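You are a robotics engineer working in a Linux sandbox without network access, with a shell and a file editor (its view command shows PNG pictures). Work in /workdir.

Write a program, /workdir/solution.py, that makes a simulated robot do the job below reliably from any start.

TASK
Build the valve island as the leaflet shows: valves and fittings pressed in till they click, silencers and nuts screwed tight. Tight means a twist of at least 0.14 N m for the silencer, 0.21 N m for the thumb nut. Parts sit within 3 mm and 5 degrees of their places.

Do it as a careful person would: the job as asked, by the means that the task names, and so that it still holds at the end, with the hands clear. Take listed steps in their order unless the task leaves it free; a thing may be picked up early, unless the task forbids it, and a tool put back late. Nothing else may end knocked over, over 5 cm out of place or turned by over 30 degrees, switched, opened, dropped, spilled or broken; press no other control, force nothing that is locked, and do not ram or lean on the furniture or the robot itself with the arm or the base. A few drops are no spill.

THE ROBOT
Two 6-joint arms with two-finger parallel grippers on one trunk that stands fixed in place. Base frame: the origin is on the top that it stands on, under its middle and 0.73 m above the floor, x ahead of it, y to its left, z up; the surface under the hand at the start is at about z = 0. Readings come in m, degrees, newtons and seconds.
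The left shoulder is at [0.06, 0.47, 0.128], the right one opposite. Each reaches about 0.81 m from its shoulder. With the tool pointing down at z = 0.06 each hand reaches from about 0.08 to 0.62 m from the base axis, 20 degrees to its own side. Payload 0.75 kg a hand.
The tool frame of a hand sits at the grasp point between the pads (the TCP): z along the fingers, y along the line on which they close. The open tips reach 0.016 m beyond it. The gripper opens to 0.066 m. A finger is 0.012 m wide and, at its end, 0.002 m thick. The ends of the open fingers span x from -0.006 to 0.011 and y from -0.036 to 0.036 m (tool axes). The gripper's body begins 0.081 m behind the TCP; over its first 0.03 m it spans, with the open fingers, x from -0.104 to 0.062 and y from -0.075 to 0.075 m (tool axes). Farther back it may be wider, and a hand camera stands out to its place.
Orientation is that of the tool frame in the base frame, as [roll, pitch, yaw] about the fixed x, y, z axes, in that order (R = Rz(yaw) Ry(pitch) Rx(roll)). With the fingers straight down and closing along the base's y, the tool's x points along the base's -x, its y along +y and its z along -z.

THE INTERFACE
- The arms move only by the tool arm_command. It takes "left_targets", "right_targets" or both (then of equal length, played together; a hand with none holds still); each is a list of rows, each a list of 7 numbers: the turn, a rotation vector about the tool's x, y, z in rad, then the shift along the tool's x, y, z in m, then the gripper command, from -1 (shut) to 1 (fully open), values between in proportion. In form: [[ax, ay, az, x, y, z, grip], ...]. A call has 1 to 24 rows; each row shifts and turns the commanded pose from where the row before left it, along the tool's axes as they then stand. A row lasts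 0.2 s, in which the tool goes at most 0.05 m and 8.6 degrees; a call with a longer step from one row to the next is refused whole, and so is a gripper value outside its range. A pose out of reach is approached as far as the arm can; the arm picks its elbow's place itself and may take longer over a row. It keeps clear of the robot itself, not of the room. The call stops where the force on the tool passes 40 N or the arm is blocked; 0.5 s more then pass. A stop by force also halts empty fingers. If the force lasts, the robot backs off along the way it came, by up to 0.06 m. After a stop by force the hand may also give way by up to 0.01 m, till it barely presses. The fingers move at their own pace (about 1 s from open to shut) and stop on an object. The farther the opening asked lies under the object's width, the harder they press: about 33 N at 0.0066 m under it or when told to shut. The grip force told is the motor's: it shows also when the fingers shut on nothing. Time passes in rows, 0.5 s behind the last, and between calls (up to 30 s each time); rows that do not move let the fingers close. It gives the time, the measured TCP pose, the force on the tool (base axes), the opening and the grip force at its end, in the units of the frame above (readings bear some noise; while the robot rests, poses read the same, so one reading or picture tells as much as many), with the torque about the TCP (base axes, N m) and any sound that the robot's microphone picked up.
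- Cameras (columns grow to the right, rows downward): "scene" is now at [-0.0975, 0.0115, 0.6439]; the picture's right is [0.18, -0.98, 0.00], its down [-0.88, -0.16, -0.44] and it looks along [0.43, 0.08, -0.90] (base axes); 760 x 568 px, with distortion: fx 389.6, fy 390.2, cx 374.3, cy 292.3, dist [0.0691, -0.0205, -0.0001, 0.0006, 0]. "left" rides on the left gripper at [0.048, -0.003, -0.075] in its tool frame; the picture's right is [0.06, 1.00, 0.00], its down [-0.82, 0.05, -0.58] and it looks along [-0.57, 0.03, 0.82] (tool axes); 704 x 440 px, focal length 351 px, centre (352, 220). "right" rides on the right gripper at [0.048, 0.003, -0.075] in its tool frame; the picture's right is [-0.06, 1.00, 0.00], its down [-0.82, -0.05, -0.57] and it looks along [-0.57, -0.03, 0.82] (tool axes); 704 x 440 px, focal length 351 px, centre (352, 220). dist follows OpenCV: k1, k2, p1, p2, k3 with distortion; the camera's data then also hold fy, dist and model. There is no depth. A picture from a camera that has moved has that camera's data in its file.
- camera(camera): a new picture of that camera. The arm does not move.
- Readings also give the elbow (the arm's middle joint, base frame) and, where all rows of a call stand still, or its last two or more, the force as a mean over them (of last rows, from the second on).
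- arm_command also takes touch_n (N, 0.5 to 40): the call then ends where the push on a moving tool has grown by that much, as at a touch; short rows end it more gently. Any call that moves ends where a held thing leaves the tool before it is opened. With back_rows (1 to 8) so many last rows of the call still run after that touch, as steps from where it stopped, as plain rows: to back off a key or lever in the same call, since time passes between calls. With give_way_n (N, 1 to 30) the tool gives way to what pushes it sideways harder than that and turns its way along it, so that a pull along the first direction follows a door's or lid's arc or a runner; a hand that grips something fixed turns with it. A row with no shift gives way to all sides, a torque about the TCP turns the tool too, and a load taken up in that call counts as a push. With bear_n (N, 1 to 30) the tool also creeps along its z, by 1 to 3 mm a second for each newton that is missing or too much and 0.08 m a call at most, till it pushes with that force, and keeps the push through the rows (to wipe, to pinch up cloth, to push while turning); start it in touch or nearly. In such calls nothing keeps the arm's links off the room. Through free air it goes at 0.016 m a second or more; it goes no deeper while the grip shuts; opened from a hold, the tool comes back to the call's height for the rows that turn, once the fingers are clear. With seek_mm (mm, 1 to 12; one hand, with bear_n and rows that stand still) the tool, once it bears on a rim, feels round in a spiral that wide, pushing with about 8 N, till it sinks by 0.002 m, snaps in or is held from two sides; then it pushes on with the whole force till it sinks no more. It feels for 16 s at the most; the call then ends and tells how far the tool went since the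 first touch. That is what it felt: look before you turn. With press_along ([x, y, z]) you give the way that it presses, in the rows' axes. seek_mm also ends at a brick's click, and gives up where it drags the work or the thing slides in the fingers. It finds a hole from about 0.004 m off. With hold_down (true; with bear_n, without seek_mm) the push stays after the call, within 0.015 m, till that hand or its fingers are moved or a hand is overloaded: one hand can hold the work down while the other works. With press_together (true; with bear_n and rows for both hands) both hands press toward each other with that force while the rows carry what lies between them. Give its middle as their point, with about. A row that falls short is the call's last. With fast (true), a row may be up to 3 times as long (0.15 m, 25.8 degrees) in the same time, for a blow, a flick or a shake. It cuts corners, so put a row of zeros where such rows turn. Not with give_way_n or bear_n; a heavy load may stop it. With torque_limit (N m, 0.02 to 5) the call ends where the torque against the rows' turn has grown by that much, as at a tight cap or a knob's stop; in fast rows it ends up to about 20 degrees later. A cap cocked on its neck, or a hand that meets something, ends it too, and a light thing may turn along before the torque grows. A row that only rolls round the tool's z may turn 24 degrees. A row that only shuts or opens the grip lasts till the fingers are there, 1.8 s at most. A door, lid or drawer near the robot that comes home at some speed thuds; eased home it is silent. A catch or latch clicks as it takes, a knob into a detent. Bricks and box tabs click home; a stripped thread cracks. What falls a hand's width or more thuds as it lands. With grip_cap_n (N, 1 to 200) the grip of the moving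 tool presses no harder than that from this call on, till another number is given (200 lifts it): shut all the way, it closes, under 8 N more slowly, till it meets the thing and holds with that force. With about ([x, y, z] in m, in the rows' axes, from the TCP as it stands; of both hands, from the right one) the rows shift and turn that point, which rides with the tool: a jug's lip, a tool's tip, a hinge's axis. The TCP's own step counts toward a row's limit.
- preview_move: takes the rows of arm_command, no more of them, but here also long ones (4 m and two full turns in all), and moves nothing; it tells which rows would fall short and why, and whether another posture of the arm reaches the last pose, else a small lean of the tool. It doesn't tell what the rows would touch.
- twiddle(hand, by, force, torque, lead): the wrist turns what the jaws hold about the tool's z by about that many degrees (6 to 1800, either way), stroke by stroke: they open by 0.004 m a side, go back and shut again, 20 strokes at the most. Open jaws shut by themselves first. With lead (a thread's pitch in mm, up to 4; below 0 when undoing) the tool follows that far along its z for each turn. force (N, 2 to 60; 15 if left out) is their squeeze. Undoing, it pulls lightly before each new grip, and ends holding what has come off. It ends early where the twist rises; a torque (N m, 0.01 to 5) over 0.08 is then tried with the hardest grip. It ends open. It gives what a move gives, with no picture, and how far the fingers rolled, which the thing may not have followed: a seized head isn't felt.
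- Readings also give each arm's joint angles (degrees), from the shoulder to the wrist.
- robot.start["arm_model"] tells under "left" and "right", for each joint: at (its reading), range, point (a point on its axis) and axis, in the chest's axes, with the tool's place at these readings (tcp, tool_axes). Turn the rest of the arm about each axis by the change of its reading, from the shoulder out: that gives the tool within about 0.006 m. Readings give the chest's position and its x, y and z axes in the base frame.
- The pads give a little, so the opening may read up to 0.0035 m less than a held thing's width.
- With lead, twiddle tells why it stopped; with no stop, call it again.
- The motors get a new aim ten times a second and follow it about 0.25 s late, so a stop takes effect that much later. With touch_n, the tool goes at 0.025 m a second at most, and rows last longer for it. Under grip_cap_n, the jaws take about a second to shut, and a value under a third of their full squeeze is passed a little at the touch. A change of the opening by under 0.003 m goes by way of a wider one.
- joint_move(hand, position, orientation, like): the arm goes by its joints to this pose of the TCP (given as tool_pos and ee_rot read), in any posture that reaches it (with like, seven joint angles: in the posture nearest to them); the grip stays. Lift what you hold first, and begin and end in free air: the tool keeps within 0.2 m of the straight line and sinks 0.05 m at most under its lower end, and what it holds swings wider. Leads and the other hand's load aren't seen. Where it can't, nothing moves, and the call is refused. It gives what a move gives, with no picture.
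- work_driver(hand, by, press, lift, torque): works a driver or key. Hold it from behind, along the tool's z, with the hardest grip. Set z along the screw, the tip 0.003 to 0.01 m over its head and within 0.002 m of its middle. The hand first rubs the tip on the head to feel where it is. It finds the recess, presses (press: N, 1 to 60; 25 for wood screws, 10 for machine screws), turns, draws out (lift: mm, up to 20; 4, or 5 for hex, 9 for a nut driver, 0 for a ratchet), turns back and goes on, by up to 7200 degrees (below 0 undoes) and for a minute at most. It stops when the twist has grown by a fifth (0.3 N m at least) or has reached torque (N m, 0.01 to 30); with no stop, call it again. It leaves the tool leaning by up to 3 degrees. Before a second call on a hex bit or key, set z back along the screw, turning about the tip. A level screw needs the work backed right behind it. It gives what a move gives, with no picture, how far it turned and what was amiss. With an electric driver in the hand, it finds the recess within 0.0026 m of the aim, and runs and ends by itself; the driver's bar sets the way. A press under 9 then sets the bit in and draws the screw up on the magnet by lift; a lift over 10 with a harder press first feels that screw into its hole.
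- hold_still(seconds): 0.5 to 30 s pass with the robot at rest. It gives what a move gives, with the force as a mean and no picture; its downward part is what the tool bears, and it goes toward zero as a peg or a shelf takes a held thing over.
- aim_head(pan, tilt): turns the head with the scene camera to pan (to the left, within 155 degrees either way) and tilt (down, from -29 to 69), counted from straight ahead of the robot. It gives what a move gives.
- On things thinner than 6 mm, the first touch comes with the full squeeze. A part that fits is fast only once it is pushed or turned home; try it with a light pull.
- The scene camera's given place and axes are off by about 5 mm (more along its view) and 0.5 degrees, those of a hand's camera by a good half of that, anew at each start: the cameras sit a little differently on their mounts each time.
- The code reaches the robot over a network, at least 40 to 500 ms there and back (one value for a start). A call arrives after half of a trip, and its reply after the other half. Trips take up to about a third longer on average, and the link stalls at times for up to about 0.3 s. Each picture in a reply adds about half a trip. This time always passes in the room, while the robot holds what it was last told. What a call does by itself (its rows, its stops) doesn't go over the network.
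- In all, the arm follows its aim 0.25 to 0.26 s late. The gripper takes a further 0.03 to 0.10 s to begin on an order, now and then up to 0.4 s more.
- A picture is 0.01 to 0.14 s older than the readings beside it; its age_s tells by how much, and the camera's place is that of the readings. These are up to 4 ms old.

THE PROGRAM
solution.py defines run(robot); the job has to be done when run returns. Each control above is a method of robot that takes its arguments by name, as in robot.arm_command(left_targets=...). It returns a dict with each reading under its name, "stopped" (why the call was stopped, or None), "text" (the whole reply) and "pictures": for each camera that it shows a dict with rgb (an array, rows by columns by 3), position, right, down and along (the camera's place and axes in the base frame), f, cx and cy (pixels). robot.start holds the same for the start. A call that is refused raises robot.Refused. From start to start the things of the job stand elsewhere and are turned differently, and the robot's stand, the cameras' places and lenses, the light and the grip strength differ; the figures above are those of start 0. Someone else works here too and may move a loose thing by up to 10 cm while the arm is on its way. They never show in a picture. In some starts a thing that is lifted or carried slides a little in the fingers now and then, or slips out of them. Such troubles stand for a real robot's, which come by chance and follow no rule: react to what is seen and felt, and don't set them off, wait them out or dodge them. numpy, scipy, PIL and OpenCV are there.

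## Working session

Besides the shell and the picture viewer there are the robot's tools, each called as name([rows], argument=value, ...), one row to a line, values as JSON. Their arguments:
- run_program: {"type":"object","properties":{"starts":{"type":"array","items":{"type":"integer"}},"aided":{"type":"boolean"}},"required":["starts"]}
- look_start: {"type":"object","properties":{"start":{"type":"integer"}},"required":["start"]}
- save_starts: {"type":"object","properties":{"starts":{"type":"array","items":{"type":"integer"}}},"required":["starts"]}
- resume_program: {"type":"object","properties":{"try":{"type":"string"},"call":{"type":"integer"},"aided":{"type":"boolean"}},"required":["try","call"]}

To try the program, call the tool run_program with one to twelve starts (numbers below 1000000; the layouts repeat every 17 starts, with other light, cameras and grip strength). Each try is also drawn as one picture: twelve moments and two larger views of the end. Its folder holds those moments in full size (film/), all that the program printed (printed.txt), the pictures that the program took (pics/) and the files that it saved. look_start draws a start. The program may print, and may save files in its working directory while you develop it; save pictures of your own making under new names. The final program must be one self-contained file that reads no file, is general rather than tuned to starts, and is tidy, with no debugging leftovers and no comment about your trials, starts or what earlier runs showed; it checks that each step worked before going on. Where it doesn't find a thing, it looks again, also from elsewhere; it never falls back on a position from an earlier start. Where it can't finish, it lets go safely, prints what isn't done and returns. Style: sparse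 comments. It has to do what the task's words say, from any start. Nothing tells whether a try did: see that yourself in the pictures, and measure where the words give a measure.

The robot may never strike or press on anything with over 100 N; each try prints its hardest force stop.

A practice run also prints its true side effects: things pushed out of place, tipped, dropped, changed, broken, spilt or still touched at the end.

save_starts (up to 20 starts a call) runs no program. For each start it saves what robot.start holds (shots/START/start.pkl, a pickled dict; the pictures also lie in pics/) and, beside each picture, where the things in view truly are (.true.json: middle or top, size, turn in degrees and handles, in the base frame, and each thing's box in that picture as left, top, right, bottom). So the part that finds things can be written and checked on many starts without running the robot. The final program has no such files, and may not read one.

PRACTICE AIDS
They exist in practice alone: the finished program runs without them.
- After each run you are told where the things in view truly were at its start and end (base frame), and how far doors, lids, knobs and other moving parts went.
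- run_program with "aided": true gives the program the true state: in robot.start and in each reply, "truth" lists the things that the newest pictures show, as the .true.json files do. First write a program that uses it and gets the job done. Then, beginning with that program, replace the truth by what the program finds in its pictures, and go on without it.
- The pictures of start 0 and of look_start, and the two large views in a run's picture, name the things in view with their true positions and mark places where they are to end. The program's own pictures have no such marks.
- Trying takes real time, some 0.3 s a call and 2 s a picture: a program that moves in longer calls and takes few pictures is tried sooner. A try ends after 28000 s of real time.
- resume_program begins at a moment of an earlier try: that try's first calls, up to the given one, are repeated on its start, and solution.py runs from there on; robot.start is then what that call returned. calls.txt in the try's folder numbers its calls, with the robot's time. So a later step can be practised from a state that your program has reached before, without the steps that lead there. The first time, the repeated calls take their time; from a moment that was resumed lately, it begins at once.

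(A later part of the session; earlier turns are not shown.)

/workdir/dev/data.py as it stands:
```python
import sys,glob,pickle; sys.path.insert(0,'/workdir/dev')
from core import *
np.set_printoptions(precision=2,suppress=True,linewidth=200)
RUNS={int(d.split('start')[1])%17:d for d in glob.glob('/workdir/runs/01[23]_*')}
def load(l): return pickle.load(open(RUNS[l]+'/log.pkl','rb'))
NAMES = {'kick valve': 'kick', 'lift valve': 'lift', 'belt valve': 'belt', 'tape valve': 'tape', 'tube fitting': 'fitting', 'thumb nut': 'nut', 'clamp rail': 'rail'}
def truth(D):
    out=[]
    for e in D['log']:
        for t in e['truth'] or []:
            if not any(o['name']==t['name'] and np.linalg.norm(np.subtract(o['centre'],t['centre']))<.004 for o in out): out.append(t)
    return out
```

```bash
cd /workdir && cat src/45_survey.py src/50_room.py src/55_plan.py
```

```text
class Overhead(View):
    """A picture turned as if its camera looked straight down on the table."""
    PIXEL, FAR, SIDE = 1.6 * MM, 0.66, 0.45

    def __init__(self, view, eye):
        self.eye = rigid(np.array([[0., -1, 0], [-1, 0, 0], [0, 0, -1]]), eye[:3, 3])
        self.h, self.w = 440, 560
        self.f = np.full(2, eye[2, 3] / self.PIXEL)
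        self.c = np.array([self.SIDE - eye[1, 3], self.FAR - eye[0, 3]]) / self.PIXEL
        rays = self.ray(pixels(self)) @ self.eye[:3, :3].T @ eye[:3, :3]
        self.img = view.sample(np.clip(view.project(rays), -9, 2000))


def pixels(view):
    return np.stack(np.meshgrid(np.arange(view.w), np.arange(view.h)), -1)


def ramp(x, a, b):
    return np.clip((x - a) / (b - a), 0, 1)


def in_axes(R, doubt):
    """Information in a thing's axes from doubts about turn and shift in other axes."""
    A = np.kron(np.eye(2), R)
    return A.T @ np.diag(1 / np.square(doubt)) @ A


def refit(view, eye, shape, W, blocked=None, reach=(3, 2)):
    """Fits a thing that stays on its support."""
    T = inv(eye) @ W
    T, score, _ = fit(view, shape, T, (T, in_axes(W[:3, :3], [1e-3, 1e-3, 0.1, 0.005, 0.005, 1e-4])), blocked, reach)
    return eye @ T, score


def find_manifold(view, eye, shape, near, radius):
    top = Overhead(view, eye)
    poses = [inv(top.eye) @ rigid(turn('z', yaw), [*near, 0]) for yaw in range(0, 360, 3)]
    found = []
    for T, _, shift in slide(top, shape, poses, radius / top.PIXEL, None)[:16]:
        W = moved(top.eye @ T, -0.96 * top.PIXEL * np.array([shift[1], shift[0], 0]))
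        found += [refit(view, eye, shape, W @ rigid(turn('z', half)), None, (4, 2)) for half in (0, 180)]
    return max(found, key=lambda f: f[1])


def find_leaflet(view, eye):
    """The sheet leans back and bears four by two dark drawings; gives the middle of its lower edge."""
    def sheet(across, up):
        return np.array([(v * np.sin(LEAN), u, v * np.cos(LEAN)) for u in across for v in up]) * MM

    grey = cv2.GaussianBlur(np.log(view.img.mean(2) + 5), (0, 0), 2)
    columns, rows = [-154, -52, 50, 152], (68, 196)
    dark = sheet(columns, rows)
    light = [sheet(np.add(columns, du), np.add(rows, dv)) for du, dv in ((0, -45), (5, 42), (50, -20), (-50, -20))]
    grid = np.stack(np.meshgrid(np.arange(0.38, 0.7, 0.005), np.arange(-0.4, 0.4, 0.005), [0]), -1).reshape(-1, 1, 3)
    best = None, 0.1
    for yaw in range(-30, 31, 3):
        d, *l = (view.sample(view.project(apply(inv(eye), grid + p @ turn('z', yaw).T)), grey) for p in [dark] + light)
        score = np.minimum(np.min(l, 0) - d, 0.7).mean(1)
        if score.max() > best[1]:
            best = rigid(turn('z', yaw), grid[score.argmax(), 0]), score.max()
    return best


class Scan:
    """Finds loose things in one picture by matching drawings of them with its colours."""
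    TINTS = {'blue': 0, 'navy': 0, 'green': 1, 'red': 2, 'yellow': 3, 'bronze': 3, 'brass': 3, 'black': 4}

    def __init__(self, view, eye, blocked):
        self.view, self.eye, self.blocked = view, eye, blocked
        x, y, _ = view.ground(eye, pixels(view)).transpose(2, 0, 1)
        self.table = (x > -0.1) & (x < 0.66) & (np.abs(y) < 0.62) & (np.hypot(x, y) < 0.76) & (blocked == 0)
        white = np.percentile(view.img[self.table], 60, 0) if self.table.any() else 255
        hue, colour, light = cv2.split(cv2.cvtColor(np.float32(view.img / white), cv2.COLOR_RGB2HSV))
        vivid = ramp(colour, 0.15, 0.4) * ramp(light, 0.12, 0.22)
        self.maps = [vivid * ramp(np.abs((hue - h + 180) % 360 - 180), w + 8, w) for h, w in ((222, 20), (137, 25), (2, 14), (42, 14))]
        self.maps.append(ramp(light, 0.66, 0.5) * (1 - vivid))
        self.free = [np.float32(blocked == 0) for _ in self.maps]

    def paint(self, shape, W, size, origin=(0, 0)):
        tints = [self.TINTS.get(c, 8) + 1 for c in shape.colours]
        canvas = shape.draw(self.view, inv(self.eye) @ W, np.zeros(size, np.uint8), tints, origin)
        return {t - 1: np.uint8(canvas == t) for t in set(tints) - {9}}

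    def hide(self, shape, W):
        for tint, mask in self.paint(shape, W, self.table.shape).items():
            self.free[tint] *= 1 - cv2.dilate(mask, np.ones((5, 5)))

    def match(self, shape, W, main, reach):
        """The share of overlap between drawing and colours at the best shift, and the pose there."""
        uv = self.view.project(apply(inv(self.eye) @ W, shape.points))
        low, high = np.floor(uv.min(0)).astype(int) - 5, np.ceil(uv.max(0)).astype(int) + 6
        if (high - low).max() > 900:
            return 0.0, W
        size, middle = tuple(high - low + 2 * reach), tuple((low + high - 1) / 2)
        both, either = 0, 1e-3
        for tint, mask in self.paint(shape, W, (high - low)[::-1], low).items():
            free = cv2.getRectSubPix(self.free[tint], size, middle)
            seen = cv2.getRectSubPix(self.maps[tint], size, middle) * free
            around = cv2.dilate(mask, np.ones((9, 9))) if tint == main else mask
            hit, near, shown = (cv2.matchTemplate(a, np.float32(b), cv2.TM_CCORR) for a, b in ((seen, mask), (seen, around), (free, mask)))
            both = both + 2 * hit
            either = either + near + 0.6 * shown + 0.4 * mask.sum()
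        _, score, _, at = cv2.minMaxLoc(both / either)
        a, b = self.view.ground(self.eye, [middle, np.add(middle, at) - reach], apply(W, shape.points)[:, 2].mean())
        return score, moved(W, b - a)

    def main(self, kind):
        k = {'fitting': 2, 'silencer': 2, 'nut': 1, 'rail': 1}.get(kind, 0)
        return self.TINTS[SHAPES[kind].colours[k]], SHAPES[kind].corners[k]

    def guesses(self, kind, count, floor):
        shape = SHAPES[kind]
        main, body = self.main(kind)
        width = np.sort(np.ptp(body, axis=0))[1] * self.view.f[0] / self.eye[2, 3] / 1.2
        blobs = self.maps[main] * self.free[main]
        blobs = (cv2.GaussianBlur(blobs, (0, 0), width / 3) - 0.7 * cv2.blur(blobs, (int(4 * width),) * 2)) * self.table
        peaks = np.argwhere((blobs > 0.08) & (blobs == cv2.dilate(blobs, np.ones((int(1.5 * width),) * 2))))
        long = np.ptp(shape.points[:, 0]) > 0.1
        for v, u in sorted(peaks, key=lambda p: -blobs[tuple(p)])[:count + 3]:
            found = []
            for rest in RESTS[kind]:
                yaws = [0] if kind in ROUND and rest[1] % 180 == 0 else range(0, 360 if rest[0] == 103 else 180, 5) if long else range(0, 360, 15)
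                tried = []
                for yaw in yaws:
                    W = resting(kind, rest, yaw)
                    centre = apply(W, body.mean(0))
                    z = centre[2] + floor(self.view.ground(self.eye, (u, v), centre[2] + 0.022))
                    W = moved(W, self.view.ground(self.eye, (u, v), z) - centre)
                    tried.append(self.match(shape, W, main, int(width * (0.6 if kind in ROUND else 1.3))))
                for overlap, W in sorted(tried, key=lambda t: -t[0])[:2]:
                    if overlap > 0.35:
                        W, edges = refit(self.view, self.eye, shape, W, self.blocked)
                        found.append((max(overlap, self.match(shape, W, main, 1)[0]) + 0.4 * edges - 0.08 * (rest != (0, 0)), kind, W, main))
                if any(f[0] > 1.05 for f in found):
                    break
            if found:
                yield max(found, key=lambda f: f[0])

    def find(self, wanted, floor):
        """Large things first, so that their colours aren't taken for small ones."""
        things = []
        for group in (('long rack', 'wide rack'), ('rail',), ('silencer', *STATIONS), ('nut',), ('fitting',)):
            guesses = [g for kind in group if kind in wanted for g in self.guesses(kind, wanted.count(kind), floor)]
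            for worth, kind, W, main in sorted(guesses, key=lambda g: -g[0]):
                overlap = self.match(SHAPES[kind], W, main, 1)[0]
                DEBUG.append((kind, W, worth, overlap))  # dbg
                if sum(t.kind == kind for t in things) < wanted.count(kind) and min(overlap + 0.3, worth) > (0.7 if kind == 'fitting' else 0.87):
                    things.append(Thing(kind, W))
                    self.hide(SHAPES[kind], W)
        return things


def fixtures(arms):
    """The mast and the arms' feet."""
    solids = [lathe([(52, 0), (52, 15)]), block(-36, 36, -36, 36, 0, 70)]
    solids += [lathe([(23, z - 50), (23, z)], -0.33 * (z - 70)) for z in range(100, 451, 50)]
    for arm in arms:
        x, y = arm.chain.base[:2] / MM
        solids += [lathe([(112, 0), (112, 22)], x, y), lathe([(72, 0), (72, 165)], x, y), block(x - 210, x, y - 65, y + 65, 0, 70)]
    return solids


@lru_cache
def hand(gap):
    """Points on the hand in its own frame, and the room that each should be given."""
    pts = []
    for h in (0, 5, 11, 18, 26, 35, 45, 56, 68, 82):
        for x in np.linspace(max(-5 - 0.33 * h, -30), min(10 + 0.12 * h, 18), 3 + h // 25):
            pts += [(x, side * min(gap / 2 + y, 75), 16 - h) for y in np.linspace(0.1 * h, 2 + 0.45 * h, 2 + h // 25) for side in (-1, 1)]
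    pts += [(x, y, -81) for x in range(-40, 30, 23) for y in range(-75, 76, 25)]
    pts += [(x, y, z) for x, z in ((48, -70), (62, -81), (62, -110), (-70, -85), (-104, -92), (-130, -120), (-130, -155)) for y in (-32, 0, 32)]
    pts += [(x, y, z) for x, y in ((-45, -45), (-45, 45), (45, -45), (45, 45), (0, -75), (0, 75)) for z in (-115, -160, -210)]
    pts = np.array(pts) * MM
    return pts, 0.03 * (16 * MM - pts[:, 2])


class Room:
    """What stands on the table, as upright boxes and cylinders."""

    def __init__(self, solids):
        rows = []
        for v in solids:
            (x, y), (w, h), angle = cv2.minAreaRect(np.float32(v[:, :2]))
            r = min(w, h) / 2 if len(v) > 30 and abs(w - h) < 0.3 * MM else 0
            rows.append((x, y, np.cos(np.radians(angle)), np.sin(np.radians(angle)), w / 2 - r, h / 2 - r, r, v[:, 2].max()))
        self.rows = np.array(rows)

    def distances(self, pts):
        x, y, _, _, w, h, r, top = self.rows.T
        middle, size = pts[:, :2].mean(0), np.hypot(*np.ptp(pts[:, :2], axis=0))
        near = (np.hypot(x - middle[0], y - middle[1]) < size + np.hypot(w, h) + r + 0.06) & (top > pts[:, 2].min() - 0.06)
        x, y, c, s, w, h, r, top = self.rows[near].T
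        dx, dy, up = pts[:, :1] - x, pts[:, 1:2] - y, pts[:, 2:] - top
        flat = corner(np.abs(dx * c + dy * s) - w, np.abs(dy * c - dx * s) - h) - r
        return corner(flat, up).min(1, initial=0.06)

    def clearance(self, T, gap):
        pts, pad = hand(round(gap / MM))
        pts = apply(T, pts)
        return (np.minimum(self.distances(pts), pts[:, 2] + 3 * MM) - pad).min()


def corner(a, b):
    return np.hypot(np.maximum(a, 0), np.maximum(b, 0)) + np.minimum(np.maximum(a, b), 0)


# Where to hold a part: point (mm), turn of the jaws, width, and how far the fingertips may pass the point.
GRIPS = {'fitting': [((0, 0, 19), 0, 15, (4, 2))], 'silencer': [((0, 0, 31), 0, 24, (9, 5))], 'nut': [((0, 0, 21), 0, 27.6, (10, 4))],
         'rail': [((0, 0, 17), 0, 11.2, (7,))],
         **dict.fromkeys(STATIONS, [((0, 0, 24), yaw, 21.6 if yaw % 180 else 60, (9, 5)) for yaw in (0, 90, 180, 270)])}
# How far above its seat a part meets the manifold (m).
ENTRY = {'fitting': 0.011, 'silencer': 0.009, 'rail': 0.026, 'nut': 0.0205, **dict.fromkeys(STATIONS, 0.011)}
# Length of the thread (mm) and the twist asked for.
THREADS = {'silencer': (5, 0.14), 'nut': (8, 0.21)}
PITCH = 1.25


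class Grasp:
    def __init__(self, kind, T, width, cost=0.0):
        self.kind, self.T, self.width, self.cost = kind, T, width, cost
        self.wide, self.loose = min(width + 0.016, 0.066), min(width + 0.008, 0.066)
        self.slant = np.degrees(np.arccos(np.clip(-T[2, 2], -1, 1)))

    def poses(self, W):
        spins = range(0, 360, 15) if self.kind in ROUND else (0, 180) if self.kind == 'rail' else (0,)
        return [W @ rigid(turn('z', spin)) @ self.T for spin in spins]


@lru_cache
def grasps(kind):
    pitches = (0, 10, 20, 30) if kind == 'rail' else (0, 10, 20, 30, 40, 45, 50, 70, 90, 120, 135)
    return [Grasp(kind, pointing(np.array(point) * MM, yaw, pitch) @ rigid(None, [-2 * MM * (kind not in THREADS), 0, (bite - 16) * MM]),
                  width * MM, 0.5 * k + 0.3 * (yaw % 180 > 0))
            for point, yaw, width, bites in GRIPS[kind] for k, bite in enumerate(bites) for pitch in sorted({*pitches, *np.negative(pitches)}, key=abs)]


def above(arm, T, height, slanting=True):
    """The way to a pose: straight down at last, along the fingers before that."""
    back = slanting * max(height - 0.03, 0) * T[:3, 2] / T[2, 2] * [1, 1, 0]
    lifted = moved(T, back + [0, 0, height])
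    return arm.leaned(lifted, (T if slanting else lifted)[:3, 3])


def strain(arm, T, gap, room, lift, give=0.0):
    """What it costs to put the hand there; infinite where it can't go."""
    if T[2, 2] > -0.6 or abs(T[2, 1]) > 0.35:
        return np.inf
    margin = min(arm.margin(T), arm.margin(raised(T, lift))) + give / MM
    clear = room.clearance(T, gap) + give if margin > 0 else -1
    if clear < 0:
        return np.inf
    return 2 / (1 + margin / 1.5) + 3 / (1 + clear / (2 * MM)) + np.arccos(min(-T[2, 2], 1)) + 0.05 * abs(arm.solve(T)[5])


class Planner:
    def __init__(self, arms, fixed, island, things, failures):
        self.arms, self.fixed, self.island, self.things, self.failures = arms, fixed, island, things, failures
        self.memo = {}

    def room(self, without=None):
        if without not in self.memo:
            self.memo[without] = Room(self.fixed + [v for t in self.things + [self.island] if t is not without for v in t.solids()])
        return self.memo[without]

    def best(self, arm, grasp, poses, gap, part, lift=0.03):
        costs = [strain(arm, T, gap, self.room(part), lift) for T in poses]
        costs = [c + 1.5 * sum(side == arm.side and np.abs(F - T).max() < 0.3 and np.abs(F - T)[:, 3].max() < 0.015 for side, F in self.failures)
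                 if c < np.inf else c for c, T in zip(costs, poses)]
        return costs

    def take(self, arm, grasp, part, W):
        poses = grasp.poses(W)
        costs = self.best(arm, grasp, poses, grasp.wide, part)
        return min(costs) + grasp.cost, poses[np.argmin(costs)]

    def give(self, arm, grasp, part, seat):
        """Cost, tool pose at the seat and, for a screw, the degrees that one stroke can turn it."""
        if grasp.slant > 35:
            return np.inf, None, 0
        poses = grasp.poses(self.island.T @ rigid(None, np.array(seat) * MM))
        costs = np.array(self.best(arm, grasp, poses, grasp.loose, part, ENTRY[grasp.kind] + 0.008))
        strokes = np.zeros(len(poses))
        if grasp.kind in THREADS:
            rolls = [arm.solve(T)[5] if c < 2.6 + np.radians(grasp.slant) else np.nan for T, c in zip(poses, costs)]
            for k in range(len(poses)):
                while strokes[k] < 300 and 0 < rolls[k - int(strokes[k] / 15) - 1] - rolls[k - int(strokes[k] / 15)] < 1:
                    strokes[k] += 15
            costs = np.where(strokes >= 45, 0.3 * costs + 150 / (strokes + 1) + grasp.slant / 12, np.inf)
        else:
            mouth = np.array([seat]) * MM + [0, 0, ENTRY[grasp.kind] + MM]
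            for k in np.flatnonzero(costs < costs.min() + 0.5):
                eye = (inv(self.island.T) @ raised(poses[k], 0.03) @ arm.lens)[:3, 3]
                costs[k] += 0.5 * self.island.shape.hides(eye, mouth)[0]
            costs += grasp.slant / 25
        k = np.argmin(costs)
        return costs[k], poses[k], strokes[k]

    def sweep(self, arm, T, part):
        """How far the hand can turn a screw from this pose."""
        pivot, roll = apply(self.island.T, np.array(part.seat) * MM), arm.q[5] - 0.1
        for degrees in range(15, 316, 15):
            P = about(pivot, turn('z', -degrees)) @ T
            if strain(arm, P, arm.gap, self.room(part), 0, MM) == np.inf or arm.solve(P)[5] < roll:
                break
            roll = arm.solve(P)[5]
        return degrees - 15

    def gives(self, part, seat):
        key = part.kind, seat
        if key not in self.memo:
            found = [(self.give(arm, g, part, seat)[0], arm, g) for arm in self.arms for g in grasps(part.kind)]
            self.memo[key] = sorted((f for f in found if f[0] < np.inf), key=lambda f: f[0])
        return self.memo[key]

    def direct(self, part, W, seats):
        """The cheapest way from W into one of the seats: cost, arm, grasp, tool pose at W, seat."""
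        best = np.inf, None, None, None, None
        for seat in seats:
            for cost, arm, grasp in self.gives(part, seat):
                if cost > best[0]:
                    break
                more, T = self.take(arm, grasp, part, W)
                if cost + more < best[0]:
                    best = cost + more, arm, grasp, T, seat
        return best

    def spots(self, part, arms):
        """Free places on the table, those that these arms reach well first."""
        grid = np.array([(x, y, 0.0) for x in np.arange(0.08, 0.52, 0.02) for y in np.arange(-0.44, 0.45, 0.02)])
        free = self.room(part).distances(grid) - (0.02 if part.kind in ROUND else 0.03)
        cost = sum(np.abs(np.linalg.norm((grid - arm.chain.base)[:, :2], axis=1) - 0.38) ** 2 for arm in arms) - free
        chosen = []
        for k in np.argsort(cost):
            if free[k] > 0.01 and len(chosen) < 9 and all(np.linalg.norm(grid[k] - c) > 0.045 for c in chosen):
                chosen.append(grid[k])
        return chosen

    def onward(self, part, W, seats):
        """Roughly what it costs to go on from there."""
        if W[2, 2] > 0.9:
            return min(self.direct(part, W, seats)[0], 20) if seats else 0
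        righting = [g for g in grasps(part.kind) if 38 < g.slant - (80 if W[2, 2] < -0.5 else 0) < 56 and g.cost < 0.4]
        return 20 - 10 * W[2, 2] + min([20] + [self.take(arm, g, part, W)[0] for arm in self.arms for g in righting])

    def set_down(self, arm, grasp, part, seats):
        """The best place to leave the part for a new grip: cost and tool pose."""
        takers = {arm} | {next(iter(self.gives(part, seat)), (0, arm))[1] for seat in seats[:1]}
        best = np.inf, None
        for rest in RESTS[part.kind]:
            if (resting(part.kind, rest, 0) @ grasp.T)[2, 2] > -0.6 or best[0] < 20 * (rest != (0, 0)):
                continue
            for spot in self.spots(part, takers):
                for yaw in range(0, 360, 30):
                    W = resting(part.kind, rest, yaw, spot[:2])
                    cost = self.best(arm, grasp, [W @ grasp.T], grasp.wide, part)[0]
                    if cost < best[0]:
                        free = self.room(part).distances(apply(W, np.vstack([part.shape.p[::20], part.shape.points[::3]]))).min()
                        cost += 0.02 / free if free > 0.012 else np.inf
                    if cost < best[0]:
                        key = part, spot.tobytes(), rest, yaw * (part.kind not in ROUND or rest != (0, 0))
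                        if key not in self.memo:
                            self.memo[key] = self.onward(part, W, seats)
                        cost += self.memo[key]
                    if cost < best[0]:
                        best = cost, W @ grasp.T
        return best

    def by_table(self, part, seats):
        best = np.inf, None, None, None, None
        for low, high in ((0, 56), (56, 100), (100, 180)):
            for arm in self.arms:
                takes = [(*self.take(arm, g, part, part.T), g) for g in grasps(part.kind) if low <= g.slant < high]
                for cost, T, grasp in sorted(takes, key=lambda t: t[0])[:5]:
                    if cost + 3 + 20 * (low > 0) < best[0]:
                        cost += 1.5 + self.set_down(arm, grasp, part, seats)[0]
                        if cost < best[0]:
                            best = cost, arm, grasp, T, None
        return best

    def next_move(self, todo):
        """Part, arm, grasp, tool pose and seat; no seat where the part has to be set down first."""
        parts = [(t, [seat for kind, seat in todo if kind == t.kind]) for t in self.things if any(kind == t.kind for kind, _ in todo)]
        moves = [(*self.direct(part, part.T, seats), part) for part, seats in parts]
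        if min((m[0] for m in moves), default=0) > 5:
            moves += [(*self.by_table(part, seats), part) for part, seats in parts]
        cost, arm, grasp, T, seat, part = min(moves, key=lambda m: m[0], default=[np.inf] + [None] * 5)
        log('plan %.1f' % cost, part and part.kind, arm and arm.side, grasp and (round(grasp.width / MM), round(grasp.slant), grasp.cost), seat)  # dbg
        return (part, arm, grasp, T, seat) if cost < np.inf else None
```

```bash
cd /workdir && cat src/60_watch.py
```

```text
class Watch:
    """Knows what stands where, and keeps that up to date from the pictures."""

    def __init__(self, robot):
        self.arms = [Arm(robot, side) for side in ('left', 'right')]
        self.head = Head(robot)
        self.tracker = Tracker()
        for camera in self.arms + [self.head]:
            self.tracker.add(camera, camera.DOUBT)
        self.todo = list(STEPS)
        self.built = [(SHAPES['manifold'], np.eye(4))]
        self.island = None
        self.fixed = self.screens = fixtures(self.arms)
        self.things, self.phantoms, self.failures = [], [], []

    def planner(self):
        return Planner(self.arms, self.fixed, self.island, self.things, self.failures)

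    def seat(self, seat):
        return self.island.T @ rigid(None, np.array(seat) * MM)

    def see(self, camera, thing, view, blocked):
        """Where the picture shows the thing, or None if it isn't near its expected place."""
        prior = self.tracker.prior(camera, thing)
        T, score, H = locate(view, thing.shape, prior, blocked)
        log('  see', dump(view, [(thing.shape, T)], blocked, thing.kind), thing.kind, '%.2f' % score, fmt(inv(prior[0]) @ T))  # dbg
        if score < 0.38:
            return None
        self.tracker.update(camera, thing, T, H)
        return camera.eye() @ T

    def look(self, arm):
        view = arm.look()
        self.tracker.loosen(arm, arm.DOUBT * (0.025 + 0.05 * min(np.linalg.norm(arm.q - arm.looked), 2)))
        arm.looked = arm.q
        blocked = arm.shade(view)
        if arm.load:
            T, score = in_jaws(view, arm.load.shape, inv(arm.lens) @ arm.G, arm.lens, blocked)
            log('  held', dump(view, [(arm.load.shape, T)], blocked, 'held'), '%.2f' % score, fmt(arm.lens @ T @ inv(arm.G)), 'gap %.1f' % (arm.gap / MM))  # dbg
            if score < 0.35:
                raise Setback(f'the {arm.load.kind} is not held as it should be')
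            arm.G = arm.lens @ T
            blocked = cv2.dilate(arm.load.shape.draw(view, T, blocked), np.ones((5, 5)))
        return view, blocked

    def jolted(self):
        self.tracker.loosen(self.island, [1.5 * MM, 1.5 * MM, 0.015])

    def see_island(self, arm, view=None, blocked=None):
        if view is None:
            view, blocked = self.look(arm)
        blocked = blocked.copy()
        for part in self.things:
            for height in (0, 0.008) if part.seat else ():
                blocked |= cv2.dilate(part.shape.draw(view, inv(arm.eye()) @ raised(self.seat(part.seat), height), 0 * blocked), np.ones((9, 9)))
        M = self.see(arm, self.island, view, blocked)
        if M is None:
            raise Setback('the manifold is not where it was')
        return M

    def wanted(self):
        return ['long rack', 'wide rack'] + [kind for kind, _ in self.todo]

    def floor(self, p):
        for thing in [self.island] + [t for t in self.things if 'rack' in t.kind]:
            plate = thing.shape.corners[0].max(0)
            if (np.abs(apply(inv(thing.T), p)[:2]) < plate[:2] - 0.008).all():
                return plate[2]
        return 0.0

    def scan(self, view, eye, blocked=0):
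        scan = Scan(view, eye, masked(view, eye, self.screens) | blocked)
        wanted = self.wanted()
        for thing in [self.island] + self.phantoms + [t for t in self.things if t.seat]:
            scan.hide(thing.shape, thing.T)
            if thing.seat:
                wanted.remove(thing.kind)
        found = scan.find(wanted, self.floor)
        log('  scan', dump(view, [(t.shape, inv(eye) @ t.T) for t in found], None, 'scan'), len(found), 'of', len(wanted), *['%s lies' % t.kind for t in found if t.T[2, 2] < 0.9])  # dbg
        return found

    def notice(self, found):
        """What was found replaces what was known, unless that was seen from nearer."""
        ranked = [t for t in self.things if t.seat]
        ranked += [next((t for t in self.things if t.trust > f.trust and t.same(f)), f) for f in found]
        ranked += [t for t in self.things if not any(t.same(r) for r in ranked)]
        self.things = []
        for thing in ranked:
            if thing not in self.things and sum(t.kind == thing.kind for t in self.things) < self.wanted().count(thing.kind):
                self.things.append(thing)

    def survey(self, parts=True):
        view = self.head.look()
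        if self.island is None:
            leaflet = find_leaflet(view, view.read)[0]
            if leaflet is not None:
                self.fixed = self.fixed + [apply(leaflet, block(z * np.tan(LEAN) - 8, 195, -215, 215, 0, z + 15)) for z in range(0, 260, 15)]
                self.screens = self.screens + [apply(leaflet, [(z * np.tan(LEAN), y, z) for z in (0.03, 0.3) for y in (-0.215, 0.215)])]
            self.island = Thing('manifold', rigid(None, [0.3, 0, 0]))
        else:
            self.jolted()
        if self.island.slot is None or self.see(self.head, self.island, view, None) is None:
            W, score = find_manifold(view, self.head.eye(), self.island.shape, self.island.T[:2, 3], 0.25)
            log('  manifold %.2f' % score, fmt(W))  # dbg
            if score < 0.45:
                raise Setback('the manifold is not in sight')
            self.island.T = rigid(turn('z', np.degrees(np.arctan2(W[1, 0], W[0, 0]))), [*W[:2, 3], 0])
            self.tracker.add(self.island, [0.012, 0.012, 0.03])
            self.see(self.head, self.island, view, None)
        for thing in self.things:
            if thing.seat:
                thing.T = self.seat(thing.seat)
        if parts:
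            self.notice(self.scan(view, self.head.eye()))

    def see_part(self, arm, part):
        """Looks for a loose part at its place; if it isn't so, the picture tells what is there instead."""
        view, blocked = self.look(arm)
        before = part.T
        W = self.see(arm, part, view, blocked)
        if W is not None and part.trust < 2:
            scan = Scan(view, arm.eye(), blocked)
            overlap = scan.match(part.shape, W, scan.main(part.kind)[0], 1)[0]
            log('  overlap %.2f' % overlap)  # dbg
            W = W if overlap > 0.55 else None
        if W is None:
            found = [t for t in self.scan(view, arm.eye(), blocked) if t.kind == part.kind]
            self.things.remove(part)
            if not any(t.same(part) for t in found):
                self.phantoms.append(Thing(part.kind, before))
            for thing in found:
                thing.trust = 1
            self.notice(found)
            raise Setback(f'the {part.kind} is not as it was seen')
        part.trust = 2
        return W

    def height_in_seat(self, arm, part):
        """How far the part stands above its seat, or None if it isn't there."""
        view, blocked = self.look(arm)
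        M = self.see_island(arm, view, blocked)
        S = inv(arm.eye()) @ M @ rigid(None, np.array(part.seat) * MM)
        prior = S, np.diag(1 / np.square([0.02, 0.02, 0.01, 0.5 * MM, 0.5 * MM, 0.008]))
        T, score, _ = max((fit(view, part.shape, S @ rigid(None, [0, 0, h]), prior, blocked, (4, 2)) for h in np.arange(0, ENTRY[part.kind] + 0.002, 0.003)),
                          key=lambda f: f[1])
        log('  seated', dump(view, [(part.shape, T)], blocked, 'seated'), '%.2f' % score, fmt(inv(S) @ T))  # dbg
        return (inv(S) @ T)[2, 3] if score > 0.4 else None
```

```bash
cd /workdir && cat src/70_job.py
```

```text
class Job(Watch):
    SAFE = 0.095

    def __init__(self, robot):
        super().__init__(robot)
        self.calibrated = []
        for arm in self.arms:
            arm.find_fingers(View(robot.start['pictures'][arm.side]))

    def rise(self, arm, height):
        T = arm.pose()
        if height > 0.004:
            arm.through([above(arm, T, h, False) for h in np.linspace(0, height, 6)[1:]], 0.014)

    def travel(self, arm, T):
        """Up, across by the joints on a way that is clear, and down."""
        self.rise(arm, self.SAFE - arm.lowest(arm.pose()))
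        over = above(arm, T, max(self.SAFE - arm.lowest(T), 0))
        if arm.margin(over) < -8:
            raise Setback('a pose is out of reach')
        room = Room(self.fixed) if self.island is None else self.planner().room()
        s = np.linspace(0, 1, 15)[1:, None]
        ways = []
        for back, fold in ((0, 0), (8, 0), (16, 5), (28, 15), (40, 30), (10, -15)):
            path = arm.q + s * (arm.solve(over) - arm.q) + np.sin(np.pi * s) * np.radians([0, -back, fold, 0, back - fold, 0])
            path[:-1] = np.clip(path[:-1], np.radians(arm.LOW - 8), np.radians(arm.HIGH + 1))
            poses = [arm.chain.forward(q + arm.slack(q)) for q in path[:-1]]
            ways.append((min(min(room.clearance(P, arm.gap), room.distances(arm.bulk(P)).min(), 0.012) for P in poses), path))
        clear, path = max(ways, key=lambda w: w[0])
        if clear < 0.012: log('  way %.1f' % (clear / MM))  # dbg
        if not arm.follow(path):
            raise Setback('the arm was stopped: ' + arm.reply['stopped'])
        if np.abs(over - T).max() > MM:
            arm.line(T)

    def park(self):
        for arm, side in zip(self.arms, (1, -1)):
            if not arm.load and np.linalg.norm(arm.pose()[:3, 3] - [0.22, 0.6 * side, 0.22]) > 0.05:
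                self.travel(arm, pointing([0.22, 0.6 * side, 0.22], 40 * side))

    def calibrate(self, arm):
        """Views of the manifold from different sides tell how the joints are off."""
        side, target, room = np.sign(arm.chain.base[1]), self.island.T[:3, 3], self.planner().room()
        views = 0
        for yaw, pitch, height in ((-45, 20, 0.19), (-110, 10, 0.16), (0, -20, 0.16), (-70, -15, 0.2), (-150, 0, 0.17), (-20, 0, 0.17)):
            T = arm.leaned(pointing(target + [-0.02, 0.05 * side, height], yaw * side, pitch), target)
            if views < 3 and arm.margin(T) > -2 and room.clearance(T, arm.gap) > 0.025:
                self.travel(arm, T)
                view, blocked = self.look(arm)
                if arm.lens is arm.mount:
                    arm.find_fingers(view)
                views += self.see(arm, self.island, view, blocked) is not None
                log('  cal', np.degrees(arm.error))  # dbg
        if views < 2:
            raise Setback('the manifold is not where it was')
        self.calibrated.append(arm)

    def pick(self, arm, part, grasp, T):
        held = inv(part.T) @ T
        if arm not in self.calibrated:
            self.calibrate(arm)
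        self.tracker.add(part, [0.005, 0.005, 0.02 if part.kind in ROUND and part.T[2, 2] > 0.9 else 0.06])
        arm.jaws(grasp.wide)
        self.travel(arm, above(arm, part.T @ held, 0.07))
        self.see_part(arm, part)
        for height in (0.028, 0, 0):
            goal = raised(part.T @ held, height)
            if self.planner().room(part).clearance(goal, grasp.wide) < -2 * MM:
                raise Setback(f'there is no room for the fingers beside the {part.kind}')
            if np.linalg.norm((goal - arm.pose())[:3, 3]) > 0.005:
                arm.line(goal, 0.012 if height else 0.006)
            arm.settle(goal, (0.7 if height == 0 else 1.2) * MM, 3)
            W = self.see_part(arm, part)
            miss = inv(arm.pose()) @ W @ held
            log('  miss', fmt(miss))  # dbg
            if np.linalg.norm(miss[:3, 3]) < 2 * MM:
                break
        self.grip(arm, part, grasp, inv(arm.pose()) @ W)
        self.things.remove(part)
        arm.line(raised(arm.pose(), 0.03), 0.008)
        self.look(arm)

    def grip(self, arm, part, grasp, G):
        arm.jaws(0)
        if not -4.5 * MM < arm.gap - grasp.width < 2.5 * MM:
            gap = arm.gap
            arm.jaws(grasp.loose)
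            raise Setback(f'the fingers shut to {gap / MM:.0f} mm on the {part.kind}')
        y = G[:3, :3] @ grasp.T[:3, 1]
        if part.kind not in ROUND:
            G = about(np.zeros(3), Rot.from_rotvec(np.cross(y, [0, np.sign(y[1]), 0])).as_matrix()) @ G
        G = moved(G, [0, -apply(G, [0, 0, 0.02])[1], 0])
        arm.load, arm.G, arm.grasp = part, G, grasp

    def release(self, arm, gap):
        part, arm.load = arm.load, None
        part.T = arm.pose() @ arm.G
        if part not in self.things:
            self.things.append(part)
        arm.relax()
        arm.jaws(gap)

    def set_down(self, arm, seats):
        part = arm.load
        for grasp in (arm.actual(), arm.grasp):
            T = self.planner().set_down(arm, grasp, part, seats)[1]
            if T is not None:
                break
        else:
            raise Setback(f'there is no place for the {part.kind}')
        W = T @ inv(grasp.T)
        log('  set down', fmt(W))  # dbg
        self.travel(arm, above(arm, T, 0.04))
        try:
            self.look(arm)
        except Setback:
            pass
        T = W @ inv(arm.G)
        if strain(arm, T, 0.0, self.planner().room(), 0) == np.inf:
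            T = W @ grasp.T
            T = raised(T, -apply(T @ arm.G, part.shape.points)[:, 2].min())
        arm.line(raised(T, 0.006), 0.008)
        arm.settle(raised(T, 0.006), 1.2 * MM, 3)
        arm.line(raised(T, -MM), 0.002)
        for _ in range(4):
            z = arm.pose()[2, 3]
            arm.push([0, 0, -2.5])
            log('  table', fmt(inv(W) @ arm.pose() @ arm.G), arm.force)  # dbg
            if z - arm.pose()[2, 3] < 0.5 * MM:
                break
        self.release(arm, arm.grasp.wide)
        part.T, part.trust = W, 0
        self.rise(arm, 0.03)

    def line_up(self, arm, S):
        """Brings the held part just over the mouth of its seat S; gives the tool's pose at the seat."""
        part = arm.load
        feet = part.shape.points[part.shape.points[:, 2] < 0.1 * MM]
        for k, height in enumerate((0.02,) + (0.005,) * 5):
            M = self.see_island(arm)
            goal = M @ S @ inv(arm.G)
            off = apply(inv(M @ S) @ arm.pose() @ arm.G, feet) - feet
            log('  rel', fmt(inv(M @ S) @ arm.pose() @ arm.G))  # dbg
            if strain(arm, goal, arm.gap, self.planner().room(), 0, 3 * MM) == np.inf:
                return None
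            if k > 1 and np.linalg.norm(off[:, :2], axis=1).max() < (0.5 + 0.2 * k) * MM:
                break
            hover = raised(goal, ENTRY[part.kind] + height)
            if np.linalg.norm((hover - arm.pose())[:3, 3]) > 0.005:
                arm.line(hover, 0.008)
            arm.settle(hover, (0.9 if k == 0 else 0.4) * MM, 4)
        return goal

    def enter(self, arm, goal):
        """Feels the part into the mouth; tells whether it went in."""
        entry = ENTRY[arm.load.kind]
        arm.line(raised(goal, entry - (5 if arm.load.kind in ('rail', 'nut') else 3) * MM), 0.002)
        log('  down', fmt(inv(goal @ arm.G) @ arm.pose() @ arm.G), arm.force)  # dbg
        for force, sway in ((2, 0), (3, 2), (3, 3.5)):
            if (arm.pose() - goal)[2, 3] > entry - 3 * MM:
                arm.push([0, 0, -force], sway=sway)
                log('  feel', fmt(inv(goal @ arm.G) @ arm.pose() @ arm.G), arm.force)  # dbg
        return (arm.pose() - goal)[2, 3] < entry - 3 * MM

    def deliver(self, arm, seats):
        """Puts the held part into one of the seats; gives the tool's pose there, or None if this grip won't do."""
        part = arm.load
        for attempt in range(4):
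            grasp = arm.actual()
            cost, T, _, seat = min(((*self.planner().give(arm, grasp, part, seat), seat) for seat in seats), key=lambda g: g[0])
            log('  give %.1f' % cost, seat, 'slant %.0f' % grasp.slant)  # dbg
            if cost == np.inf:
                return None
            S = inv(self.island.T) @ T @ arm.G
            hover = above(arm, T, ENTRY[part.kind] + 0.045)
            if np.abs(hover - arm.pose())[:3, :3].max() < 0.3 and np.linalg.norm((hover - arm.pose())[:2, 3]) < 0.025:
                arm.line(hover)
            else:
                self.travel(arm, hover)
            arm.heard = ''
            goal = self.line_up(arm, S)
            if goal is not None and self.enter(arm, goal):
                part.seat = seat
                return goal
            self.rise(arm, 0.02)
            self.jolted()
        self.failures.append((arm.side, T))
        return None

    def press(self, arm, goal):
        for force, sway in ((6, 1.5), (10, 0), (14, 0), (18, 2), (23, 0)):
            if 'snap' not in arm.heard:
                arm.push([0, 0, -force], sway=sway)
                log('  press', force, fmt(inv(goal @ arm.G) @ arm.pose() @ arm.G), arm.force, 'snap' in arm.heard)  # dbg
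        return 'snap' in arm.heard

    def lower(self, arm, goal, end):
        """Lets the part down over the studs or into the hole till it rests."""
        for _ in range(5):
            height = (arm.pose() - goal)[2, 3]
            if height < end + 2 * MM:
                break
            arm.line(raised(goal, max(height - 0.008, end + 0.5 * MM)), 0.003)
            if (arm.pose() - goal)[2, 3] > height - 2 * MM:
                arm.push([0, 0, -3], sway=2.5)
            log('  lower', fmt(inv(goal @ arm.G) @ arm.pose() @ arm.G), arm.force)  # dbg
        arm.push([0, 0, -2.5])
        log('  rests', fmt(inv(goal @ arm.G) @ arm.pose() @ arm.G), arm.force)  # dbg
        return (arm.pose() - goal)[2, 3] < end + 3 * MM

    def stroke(self, arm, part, degrees):
        """Turns the screw on by so much at most; tells whether it is tight."""
        length, needed = THREADS[part.kind]
        slant = np.cos(np.radians(arm.actual().slant))
        twists = [0.0, 0.0]
        while degrees > 1:
            step = min(degrees, 92, max(360 * (length / PITCH - 0.7) - part.turned, 15) if twists[-1] < 0.09 else 5)
            arm.wind(apply(arm.pose() @ arm.G, np.zeros(3)), step, PITCH * MM)
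            degrees -= step
            part.turned += step
            twists.append((arm.twist() - np.mean(arm.drag)) / slant)
            if min(twists[-2:]) > needed + 0.04 or len(twists) > 12 and np.mean(twists[-10:]) > needed:
                break
        log('  stroke', round(part.turned), *np.round(np.array(twists[2:]) * 100).astype(int), 'gap %.1f' % (arm.gap / MM), 'drag %.2f' % np.mean(arm.drag))  # dbg
        if 'crack' in arm.heard:
            raise Setback('a thread cracked')
        return degrees > 1 or min(twists[-2:]) > needed + 0.04

    def screw(self, arm, part, goal):
        grasp = arm.grasp
        length = THREADS[part.kind][0]
        if not part.turned:
            self.lower(arm, goal, length * MM)
        limit = part.turned + 360 * length / PITCH + 900
        _, T, sweep = self.planner().give(arm, grasp, part, part.seat)
        start = None if T is None or sweep == 0 else inv(self.island.T) @ T
        degrees = self.planner().sweep(arm, arm.pose(), part)
        while not self.stroke(arm, part, degrees):
            if part.turned > limit or start is None:
                return False
            self.release(arm, grasp.loose)
            height = max(length - part.turned * PITCH / 360, 0) * MM
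            back = np.degrees(arm.q[5] - arm.solve(self.island.T @ start)[5])
            if grasp.slant > 1:
                spin = (self.island.T @ start)[:3, :3] @ arm.pose()[:3, :3].T
                back = (np.degrees(np.arctan2(spin[1, 0], spin[0, 0])) - back + 180) % 360 - 180 + back
            arm.wind(self.seat(part.seat)[:3, 3], -back)
            arm.drag.append(-arm.twist())
            arm.settle(raised(self.island.T @ start, height), 1.5 * MM, 2)
            self.jolted()
            M = self.see_island(arm)
            arm.settle(raised(M @ start, height), 0.7 * MM, 4)
            self.grip(arm, part, grasp, inv(arm.pose()) @ raised(M @ start, height) @ inv(grasp.T))
            if part.turned < 500:
                arm.push([0, 0, -2], 3)
            degrees = sweep
        return True

    def regrip(self, part):
        """Takes hold again of a part that sits in its seat but isn't home."""
        for _, arm, grasp in self.planner().gives(part, part.seat)[:1]:
            if arm not in self.calibrated:
                self.calibrate(arm)
            start = inv(self.island.T) @ self.planner().give(arm, grasp, part, part.seat)[1]
            arm.jaws(grasp.loose)
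            self.travel(arm, above(arm, self.island.T @ start, 0.05))
            height = self.height_in_seat(arm, part)
            if height is None:
                self.things.remove(part)
                break
            for lift in (0.025, 0):
                goal = self.see_island(arm) @ start
                arm.line(raised(goal, height + lift), 0.008)
                arm.settle(raised(goal, height + lift), 0.7 * MM, 4)
            arm.heard = ''
            self.grip(arm, part, grasp, inv(grasp.T))
            return arm, goal
        raise Setback(f'the {part.kind} is not in its seat')

    def fasten(self, arm, goal):
        part = arm.load
        fast = self.screw(arm, part, goal) if part.kind in THREADS else self.lower(arm, goal, 0) if part.kind == 'rail' else self.press(arm, goal)
        if arm.load:
            self.release(arm, arm.grasp.loose)
        self.rise(arm, 0.045)
        self.jolted()
        height = self.height_in_seat(arm, part)
        if not fast or height is None or height > 3 * MM:
            raise Setback(f'the {part.kind} is not home')
        self.things.remove(part)
        self.todo.remove((part.kind, part.seat))
        self.built.append((part.shape, rigid(None, np.array(part.seat) * MM)))
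        self.island.shape = joined(self.built)
        log('DONE', part.kind, part.seat, 'real %.0f' % (time.time() - STARTED), 'sim', arm.reply['time'])  # dbg

    def look_around(self):
        """Searches the table with the hands' cameras."""
        self.phantoms = []
        for arm, side in zip(self.arms, (1, -1)):
            arm.jaws(0.066)
            for x, y, yaw in ((0.36, 0.36, -60), (0.34, 0.1, -100), (0.2, 0.14, -20)):
                self.travel(arm, pointing([x, y * side, 0.2], yaw * side, -10))
                view, blocked = self.look(arm)
                self.notice([t for t in self.scan(view, arm.eye(), blocked) if t.kind == self.todo[0][0] or t.kind in STATIONS])
            self.park()

    def advance(self):
        kind = self.todo[0][0]
        steps = [step for step in self.todo if step[0] == kind or step[0] in STATIONS]
        arm = next((arm for arm in self.arms if arm.load), None)
        if arm:
            self.set_down(arm, [seat for k, seat in steps if k == arm.load.kind])
        self.park()
        self.survey()
        part = next((t for t in self.things if t.seat), None)
        if part:
            return self.fasten(*self.regrip(part))
        move = self.planner().next_move(steps)
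        if move is None:
            self.look_around()
            raise Setback(f'no {kind} can be taken')
        part, arm, grasp, T, seat = move
        seats = [s for k, s in steps if k == part.kind]
        try:
            self.pick(arm, part, grasp, T)
        except Setback:
            self.failures.append((arm.side, T))
            raise
        goal = self.deliver(arm, seats) if seat else None
        if goal is None:
            return self.set_down(arm, seats)
        return self.fasten(arm, goal)

    def recover(self):
        """Notes what the hands have lost, and lets go of what sits in a seat."""
        for arm in self.arms:
            if arm.load:
                arm.play([arm.aim])
                if arm.load.seat:
                    self.release(arm, arm.grasp.loose)
                elif arm.gap < arm.grasp.width - 6 * MM:
                    arm.load = None
                    arm.jaws(0.03)

    def work(self):
        setbacks = 0
        for _ in range(70):
            if not self.todo or setbacks > 25:
                break
            try:
                self.advance()
            except Setback as why:
                log('SETBACK', why)  # dbg
                print('Trying again:', why)
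                setbacks += 1
                self.recover()


def run(robot):
    job = Job(robot)
    job.work()
    job.park()
    print('Not done:', job.todo) if job.todo else print('The valve island is built.')
```

```bash
cd /workdir && ls; ls -d */ | head -30; cat dev/ctx.py dev/calls.py; ls dev
```

```text
__pycache__
build.sh
dev
pics
runs
shots
solution.py
src
start0
v
__pycache__/
dev/
pics/
runs/
shots/
src/
start0/
v/
import sys,glob
# ctx.py RUN pattern nth before after
d=glob.glob('/workdir/runs/*_start'+sys.argv[1]) if '_' not in sys.argv[1] else glob.glob('/workdir/runs/'+sys.argv[1].replace('_','_start'))
L=open(sorted(d)[-1]+'/out.txt').read().split('\n'); idx=[i for i,l in enumerate(L) if sys.argv[2] in l]; i=idx[int(sys.argv[3])]
skip=sys.argv[6].split(',') if len(sys.argv)>6 else []
print('==',sys.argv[1],i)
for l in L[max(0,i-int(sys.argv[4])):i+int(sys.argv[5])+1]:
    if not any(l.strip().startswith(s) for s in skip): print(l.strip().replace('manifold','M').replace('-0.0','0').replace(' 0.0',' 0')[:150])
from data import *
def calls(d):
    out=[]
    with open(d+'/calls.pkl','rb') as f:
        while True:
            try: out.append(pickle.load(f))
            except EOFError: return out
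class R: pass
r=R(); r.start=load(0)['start']; ARMS={h:Arm(r,h) for h in('left','right')}
if __name__=='__main__':
    C=calls(sorted(glob.glob('/workdir/runs/*_start'+sys.argv[1]))[-1]); X=[];Y=[]
    for side,q0,a0,aims,q,F,M,st,n,g,who in C:
        if who not in('run','push'): continue
        J=ARMS[side].chain.jacobian(q); tau=-J.T@np.r_[M,F]; X.append(np.degrees(aims[-1]-q)); Y.append(tau)
    X=np.array(X);Y=np.array(Y)
    for j in range(6):
        k=np.polyfit(np.radians(X[:,j]),Y[:,j],1); print(j,k,np.corrcoef(X[:,j],Y[:,j])[0,1].round(2),'range',X[:,j].min().round(2),X[:,j].max().round(2))
    for x,y in list(zip(X,Y))[13:52:2]: print(x[1:5],y[1:5])
armk.py
base.py
c1.py
calls.py
core.py
ctx.py
data.py
e1.py
e2.py
exp.py
f1.py
k1.py
k2.py
k3.py
kin.py
lay.py
m1.py
m2.py
m3.py
m4.py
models.py
mont.py
p1.py
p2.py
p3.py
p4.py
s1.py
s10.py
s2.py
s3.py
s4.py
s5.py
s6.py
s7.py
s8.py
s9.py
shapefit.py
sheet.py
show.py
sub.py
sweep.pkl
t1.py
vision.py
```

```bash
cd /workdir && ls runs; du -sh runs; for d in runs/015_* runs/014*; do echo "== $d $(grep -c DONE $d/out.txt)"; grep SETBACK $d/out.txt | cut -c9-70 | uniq -c | head -8; done; cat dev/data.py dev/s9.py
```

```text
002_start11
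003_start11
004_start11
005_start26
005_start43
005_start9
006_start26
007_start1
008_start1
008_start18
008_start2
009_start15
010_start13
010_start15
011_start0
011_start13
012_start17
012_start18
012_start19
012_start20
012_start21
012_start22
012_start23
012_start24
012_start25
013_start27
013_start28
013_start29
013_start30
013_start31
013_start32
013_start33
013_start43
014_start9
015_start35
015_start37
015_start38
015_start39
015_start40
015_start42
015_start44
015_start45
015_start46
015_start48
015_start49
015_start50
016_start49
2.5G	runs
== runs/015_start35 7
     26 the fitting is not home
== runs/015_start37 9
      1 the tape is not home
      1 the tape is not in its seat
      1 the tape is not as it was seen
      1 the fitting is not home
      1 the fitting is not in its seat
      1 the fitting is not home
      1 the fitting is not in its seat
      1 the fitting is not as it was seen
== runs/015_start38 7
      1 the belt is not home
      1 the fitting is not home
      1 the fitting is not in its seat
      2 the fitting is not home
     21 no fitting can be taken
== runs/015_start39 11
      2 the belt is not home
      1 the tape is not home
      1 the tape is not in its seat
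      1 the tape is not as it was seen
      1 the tape is not held as it should be
      1 the tape is not home
      1 the fingers shut to 31 mm on the tape
      1 the manifold is not where it was
== runs/015_start40 13
      1 the belt is not as it was seen
      3 the fitting is not home
      4 the manifold is not where it was
== runs/015_start42 13
      1 the tape is not home
      1 the arm was stopped: stopped in row 4 (right hand): the force 
      1 the arm was stopped: stopped in row 6 (left hand): the held th
      1 the fitting is not home
      1 the fitting is not in its seat
      1 the silencer is not as it was seen
      1 the arm was stopped: stopped in row 1 (right hand): the held t
      1 the manifold is not where it was
== runs/015_start44 13
== runs/015_start45 3
      4 the belt is not as it was seen
      1 no belt can be taken
      1 the belt is not as it was seen
      1 no belt can be taken
      7 the belt is not as it was seen
      1 no belt can be taken
      1 the belt is not as it was seen
      1 no belt can be taken
== runs/015_start46 9
      1 there is no room for the fingers beside the silencer
     25 no silencer can be taken
== runs/015_start48 12
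      1 the fitting is not home
     25 the manifold is not where it was
== runs/015_start49 13
== runs/015_start50 7
      1 the fitting is not home
      1 the fitting is not in its seat
      1 the fitting is not as it was seen
      1 no fitting can be taken
      1 there is no room for the fingers beside the fitting
      1 no fitting can be taken
      1 there is no room for the fingers beside the fitting
      1 no fitting can be taken
== runs/014_start9 13
      2 the manifold is not where it was
import sys,glob,pickle; sys.path.insert(0,'/workdir/dev')
from core import *
np.set_printoptions(precision=2,suppress=True,linewidth=200)
RUNS={int(d.split('start')[1])%17:d for d in glob.glob('/workdir/runs/01[23]_*')}
def load(l): return pickle.load(open(RUNS[l]+'/log.pkl','rb'))
NAMES = {'kick valve': 'kick', 'lift valve': 'lift', 'belt valve': 'belt', 'tape valve': 'tape', 'tube fitting': 'fitting', 'thumb nut': 'nut', 'clamp rail': 'rail'}
def truth(D):
    out=[]
    for e in D['log']:
        for t in e['truth'] or []:
            if not any(o['name']==t['name'] and np.linalg.norm(np.subtract(o['centre'],t['centre']))<.004 for o in out): out.append(t)
    return out
from data import *
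import core,time
class R: pass
N2={**NAMES,'valve rack':'long rack','fittings rack':'wide rack'}
def setup(l):
    D=load(l); T=truth(D); r=R(); r.start=D['start']; arms=[Arm(r,h) for h in('left','right')]
    v=View(D['log'][0]['pic']); th=[]
    for t in T:
        k=N2.get(t['name'],t['name'])
        if k=='leaflet': L=rigid(turn('z',t['yaw']+90),[*t['centre'][:2],0])@rigid(None,[-.096,0,0])
        elif k=='manifold': isl=Thing(k,rigid(turn('z',t['yaw']),[*t['centre'][:2],0]))
        elif k in SHAPES:
            if t['tilt']<10: th.append(Thing(k,rigid(turn('z',t['yaw']),[*t['centre'][:2],0])))
            else: th+=[x for x in Scan(v,v.read,np.zeros((v.h,v.w),np.uint8)).find([k]*(2 if k=='silencer' else 1)+['rail'],lambda p:0) if x.kind==k and x.T[2,2]<.9]
    return arms,fixtures(arms)+[apply(L, block(z * np.tan(LEAN) - 8, 195, -215, 215, 0, z + 15)) for z in range(0, 260, 15)],isl,th
def simulate(arms,fixed,isl,th):
    todo=list(STEPS); parts=[(SHAPES['manifold'],np.eye(4))]; out=[]; last=[None]
    core.log=lambda *a:last.__setitem__(0,a)
    for it in range(30):
        if not todo: break
        now=[s for s in todo if s[0]==todo[0][0] or s[0] in STATIONS]
        P=Planner(arms,fixed,isl,th,[]); m=P.next_move(now)
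        if m is None: out.append('STUCK %s'%now); break
        part,arm,g,T,seat=m; tag='%s%s%s'%(part.kind[:3],arm.side[0].upper(),last[0][0][5:])+('/%d'%g.slant if g.slant>1 else '')+('x' if part.kind in STATIONS and g.width<.03 else '')+'s'*(g.cost>.4)
        if seat:
            if part.kind in THREADS: tag+='(%d)'%P.give(arm,g,part,seat)[2]
            todo.remove((part.kind,seat)); th.remove(part); parts.append((part.shape,rigid(None,np.array(seat)*MM))); isl.shape=joined(parts)
        else:
            part.T=P.set_down(arm,g,part,[s for k,s in now if k==part.kind])[1]@inv(g.T); tag+='>TABLE'
        out.append(tag)
    return out
if __name__=='__main__':
  for l in map(int,sys.argv[1:]):
    t=time.time(); print(l,*simulate(*setup(l)),'%.0fs'%(time.time()-t),flush=True)
```

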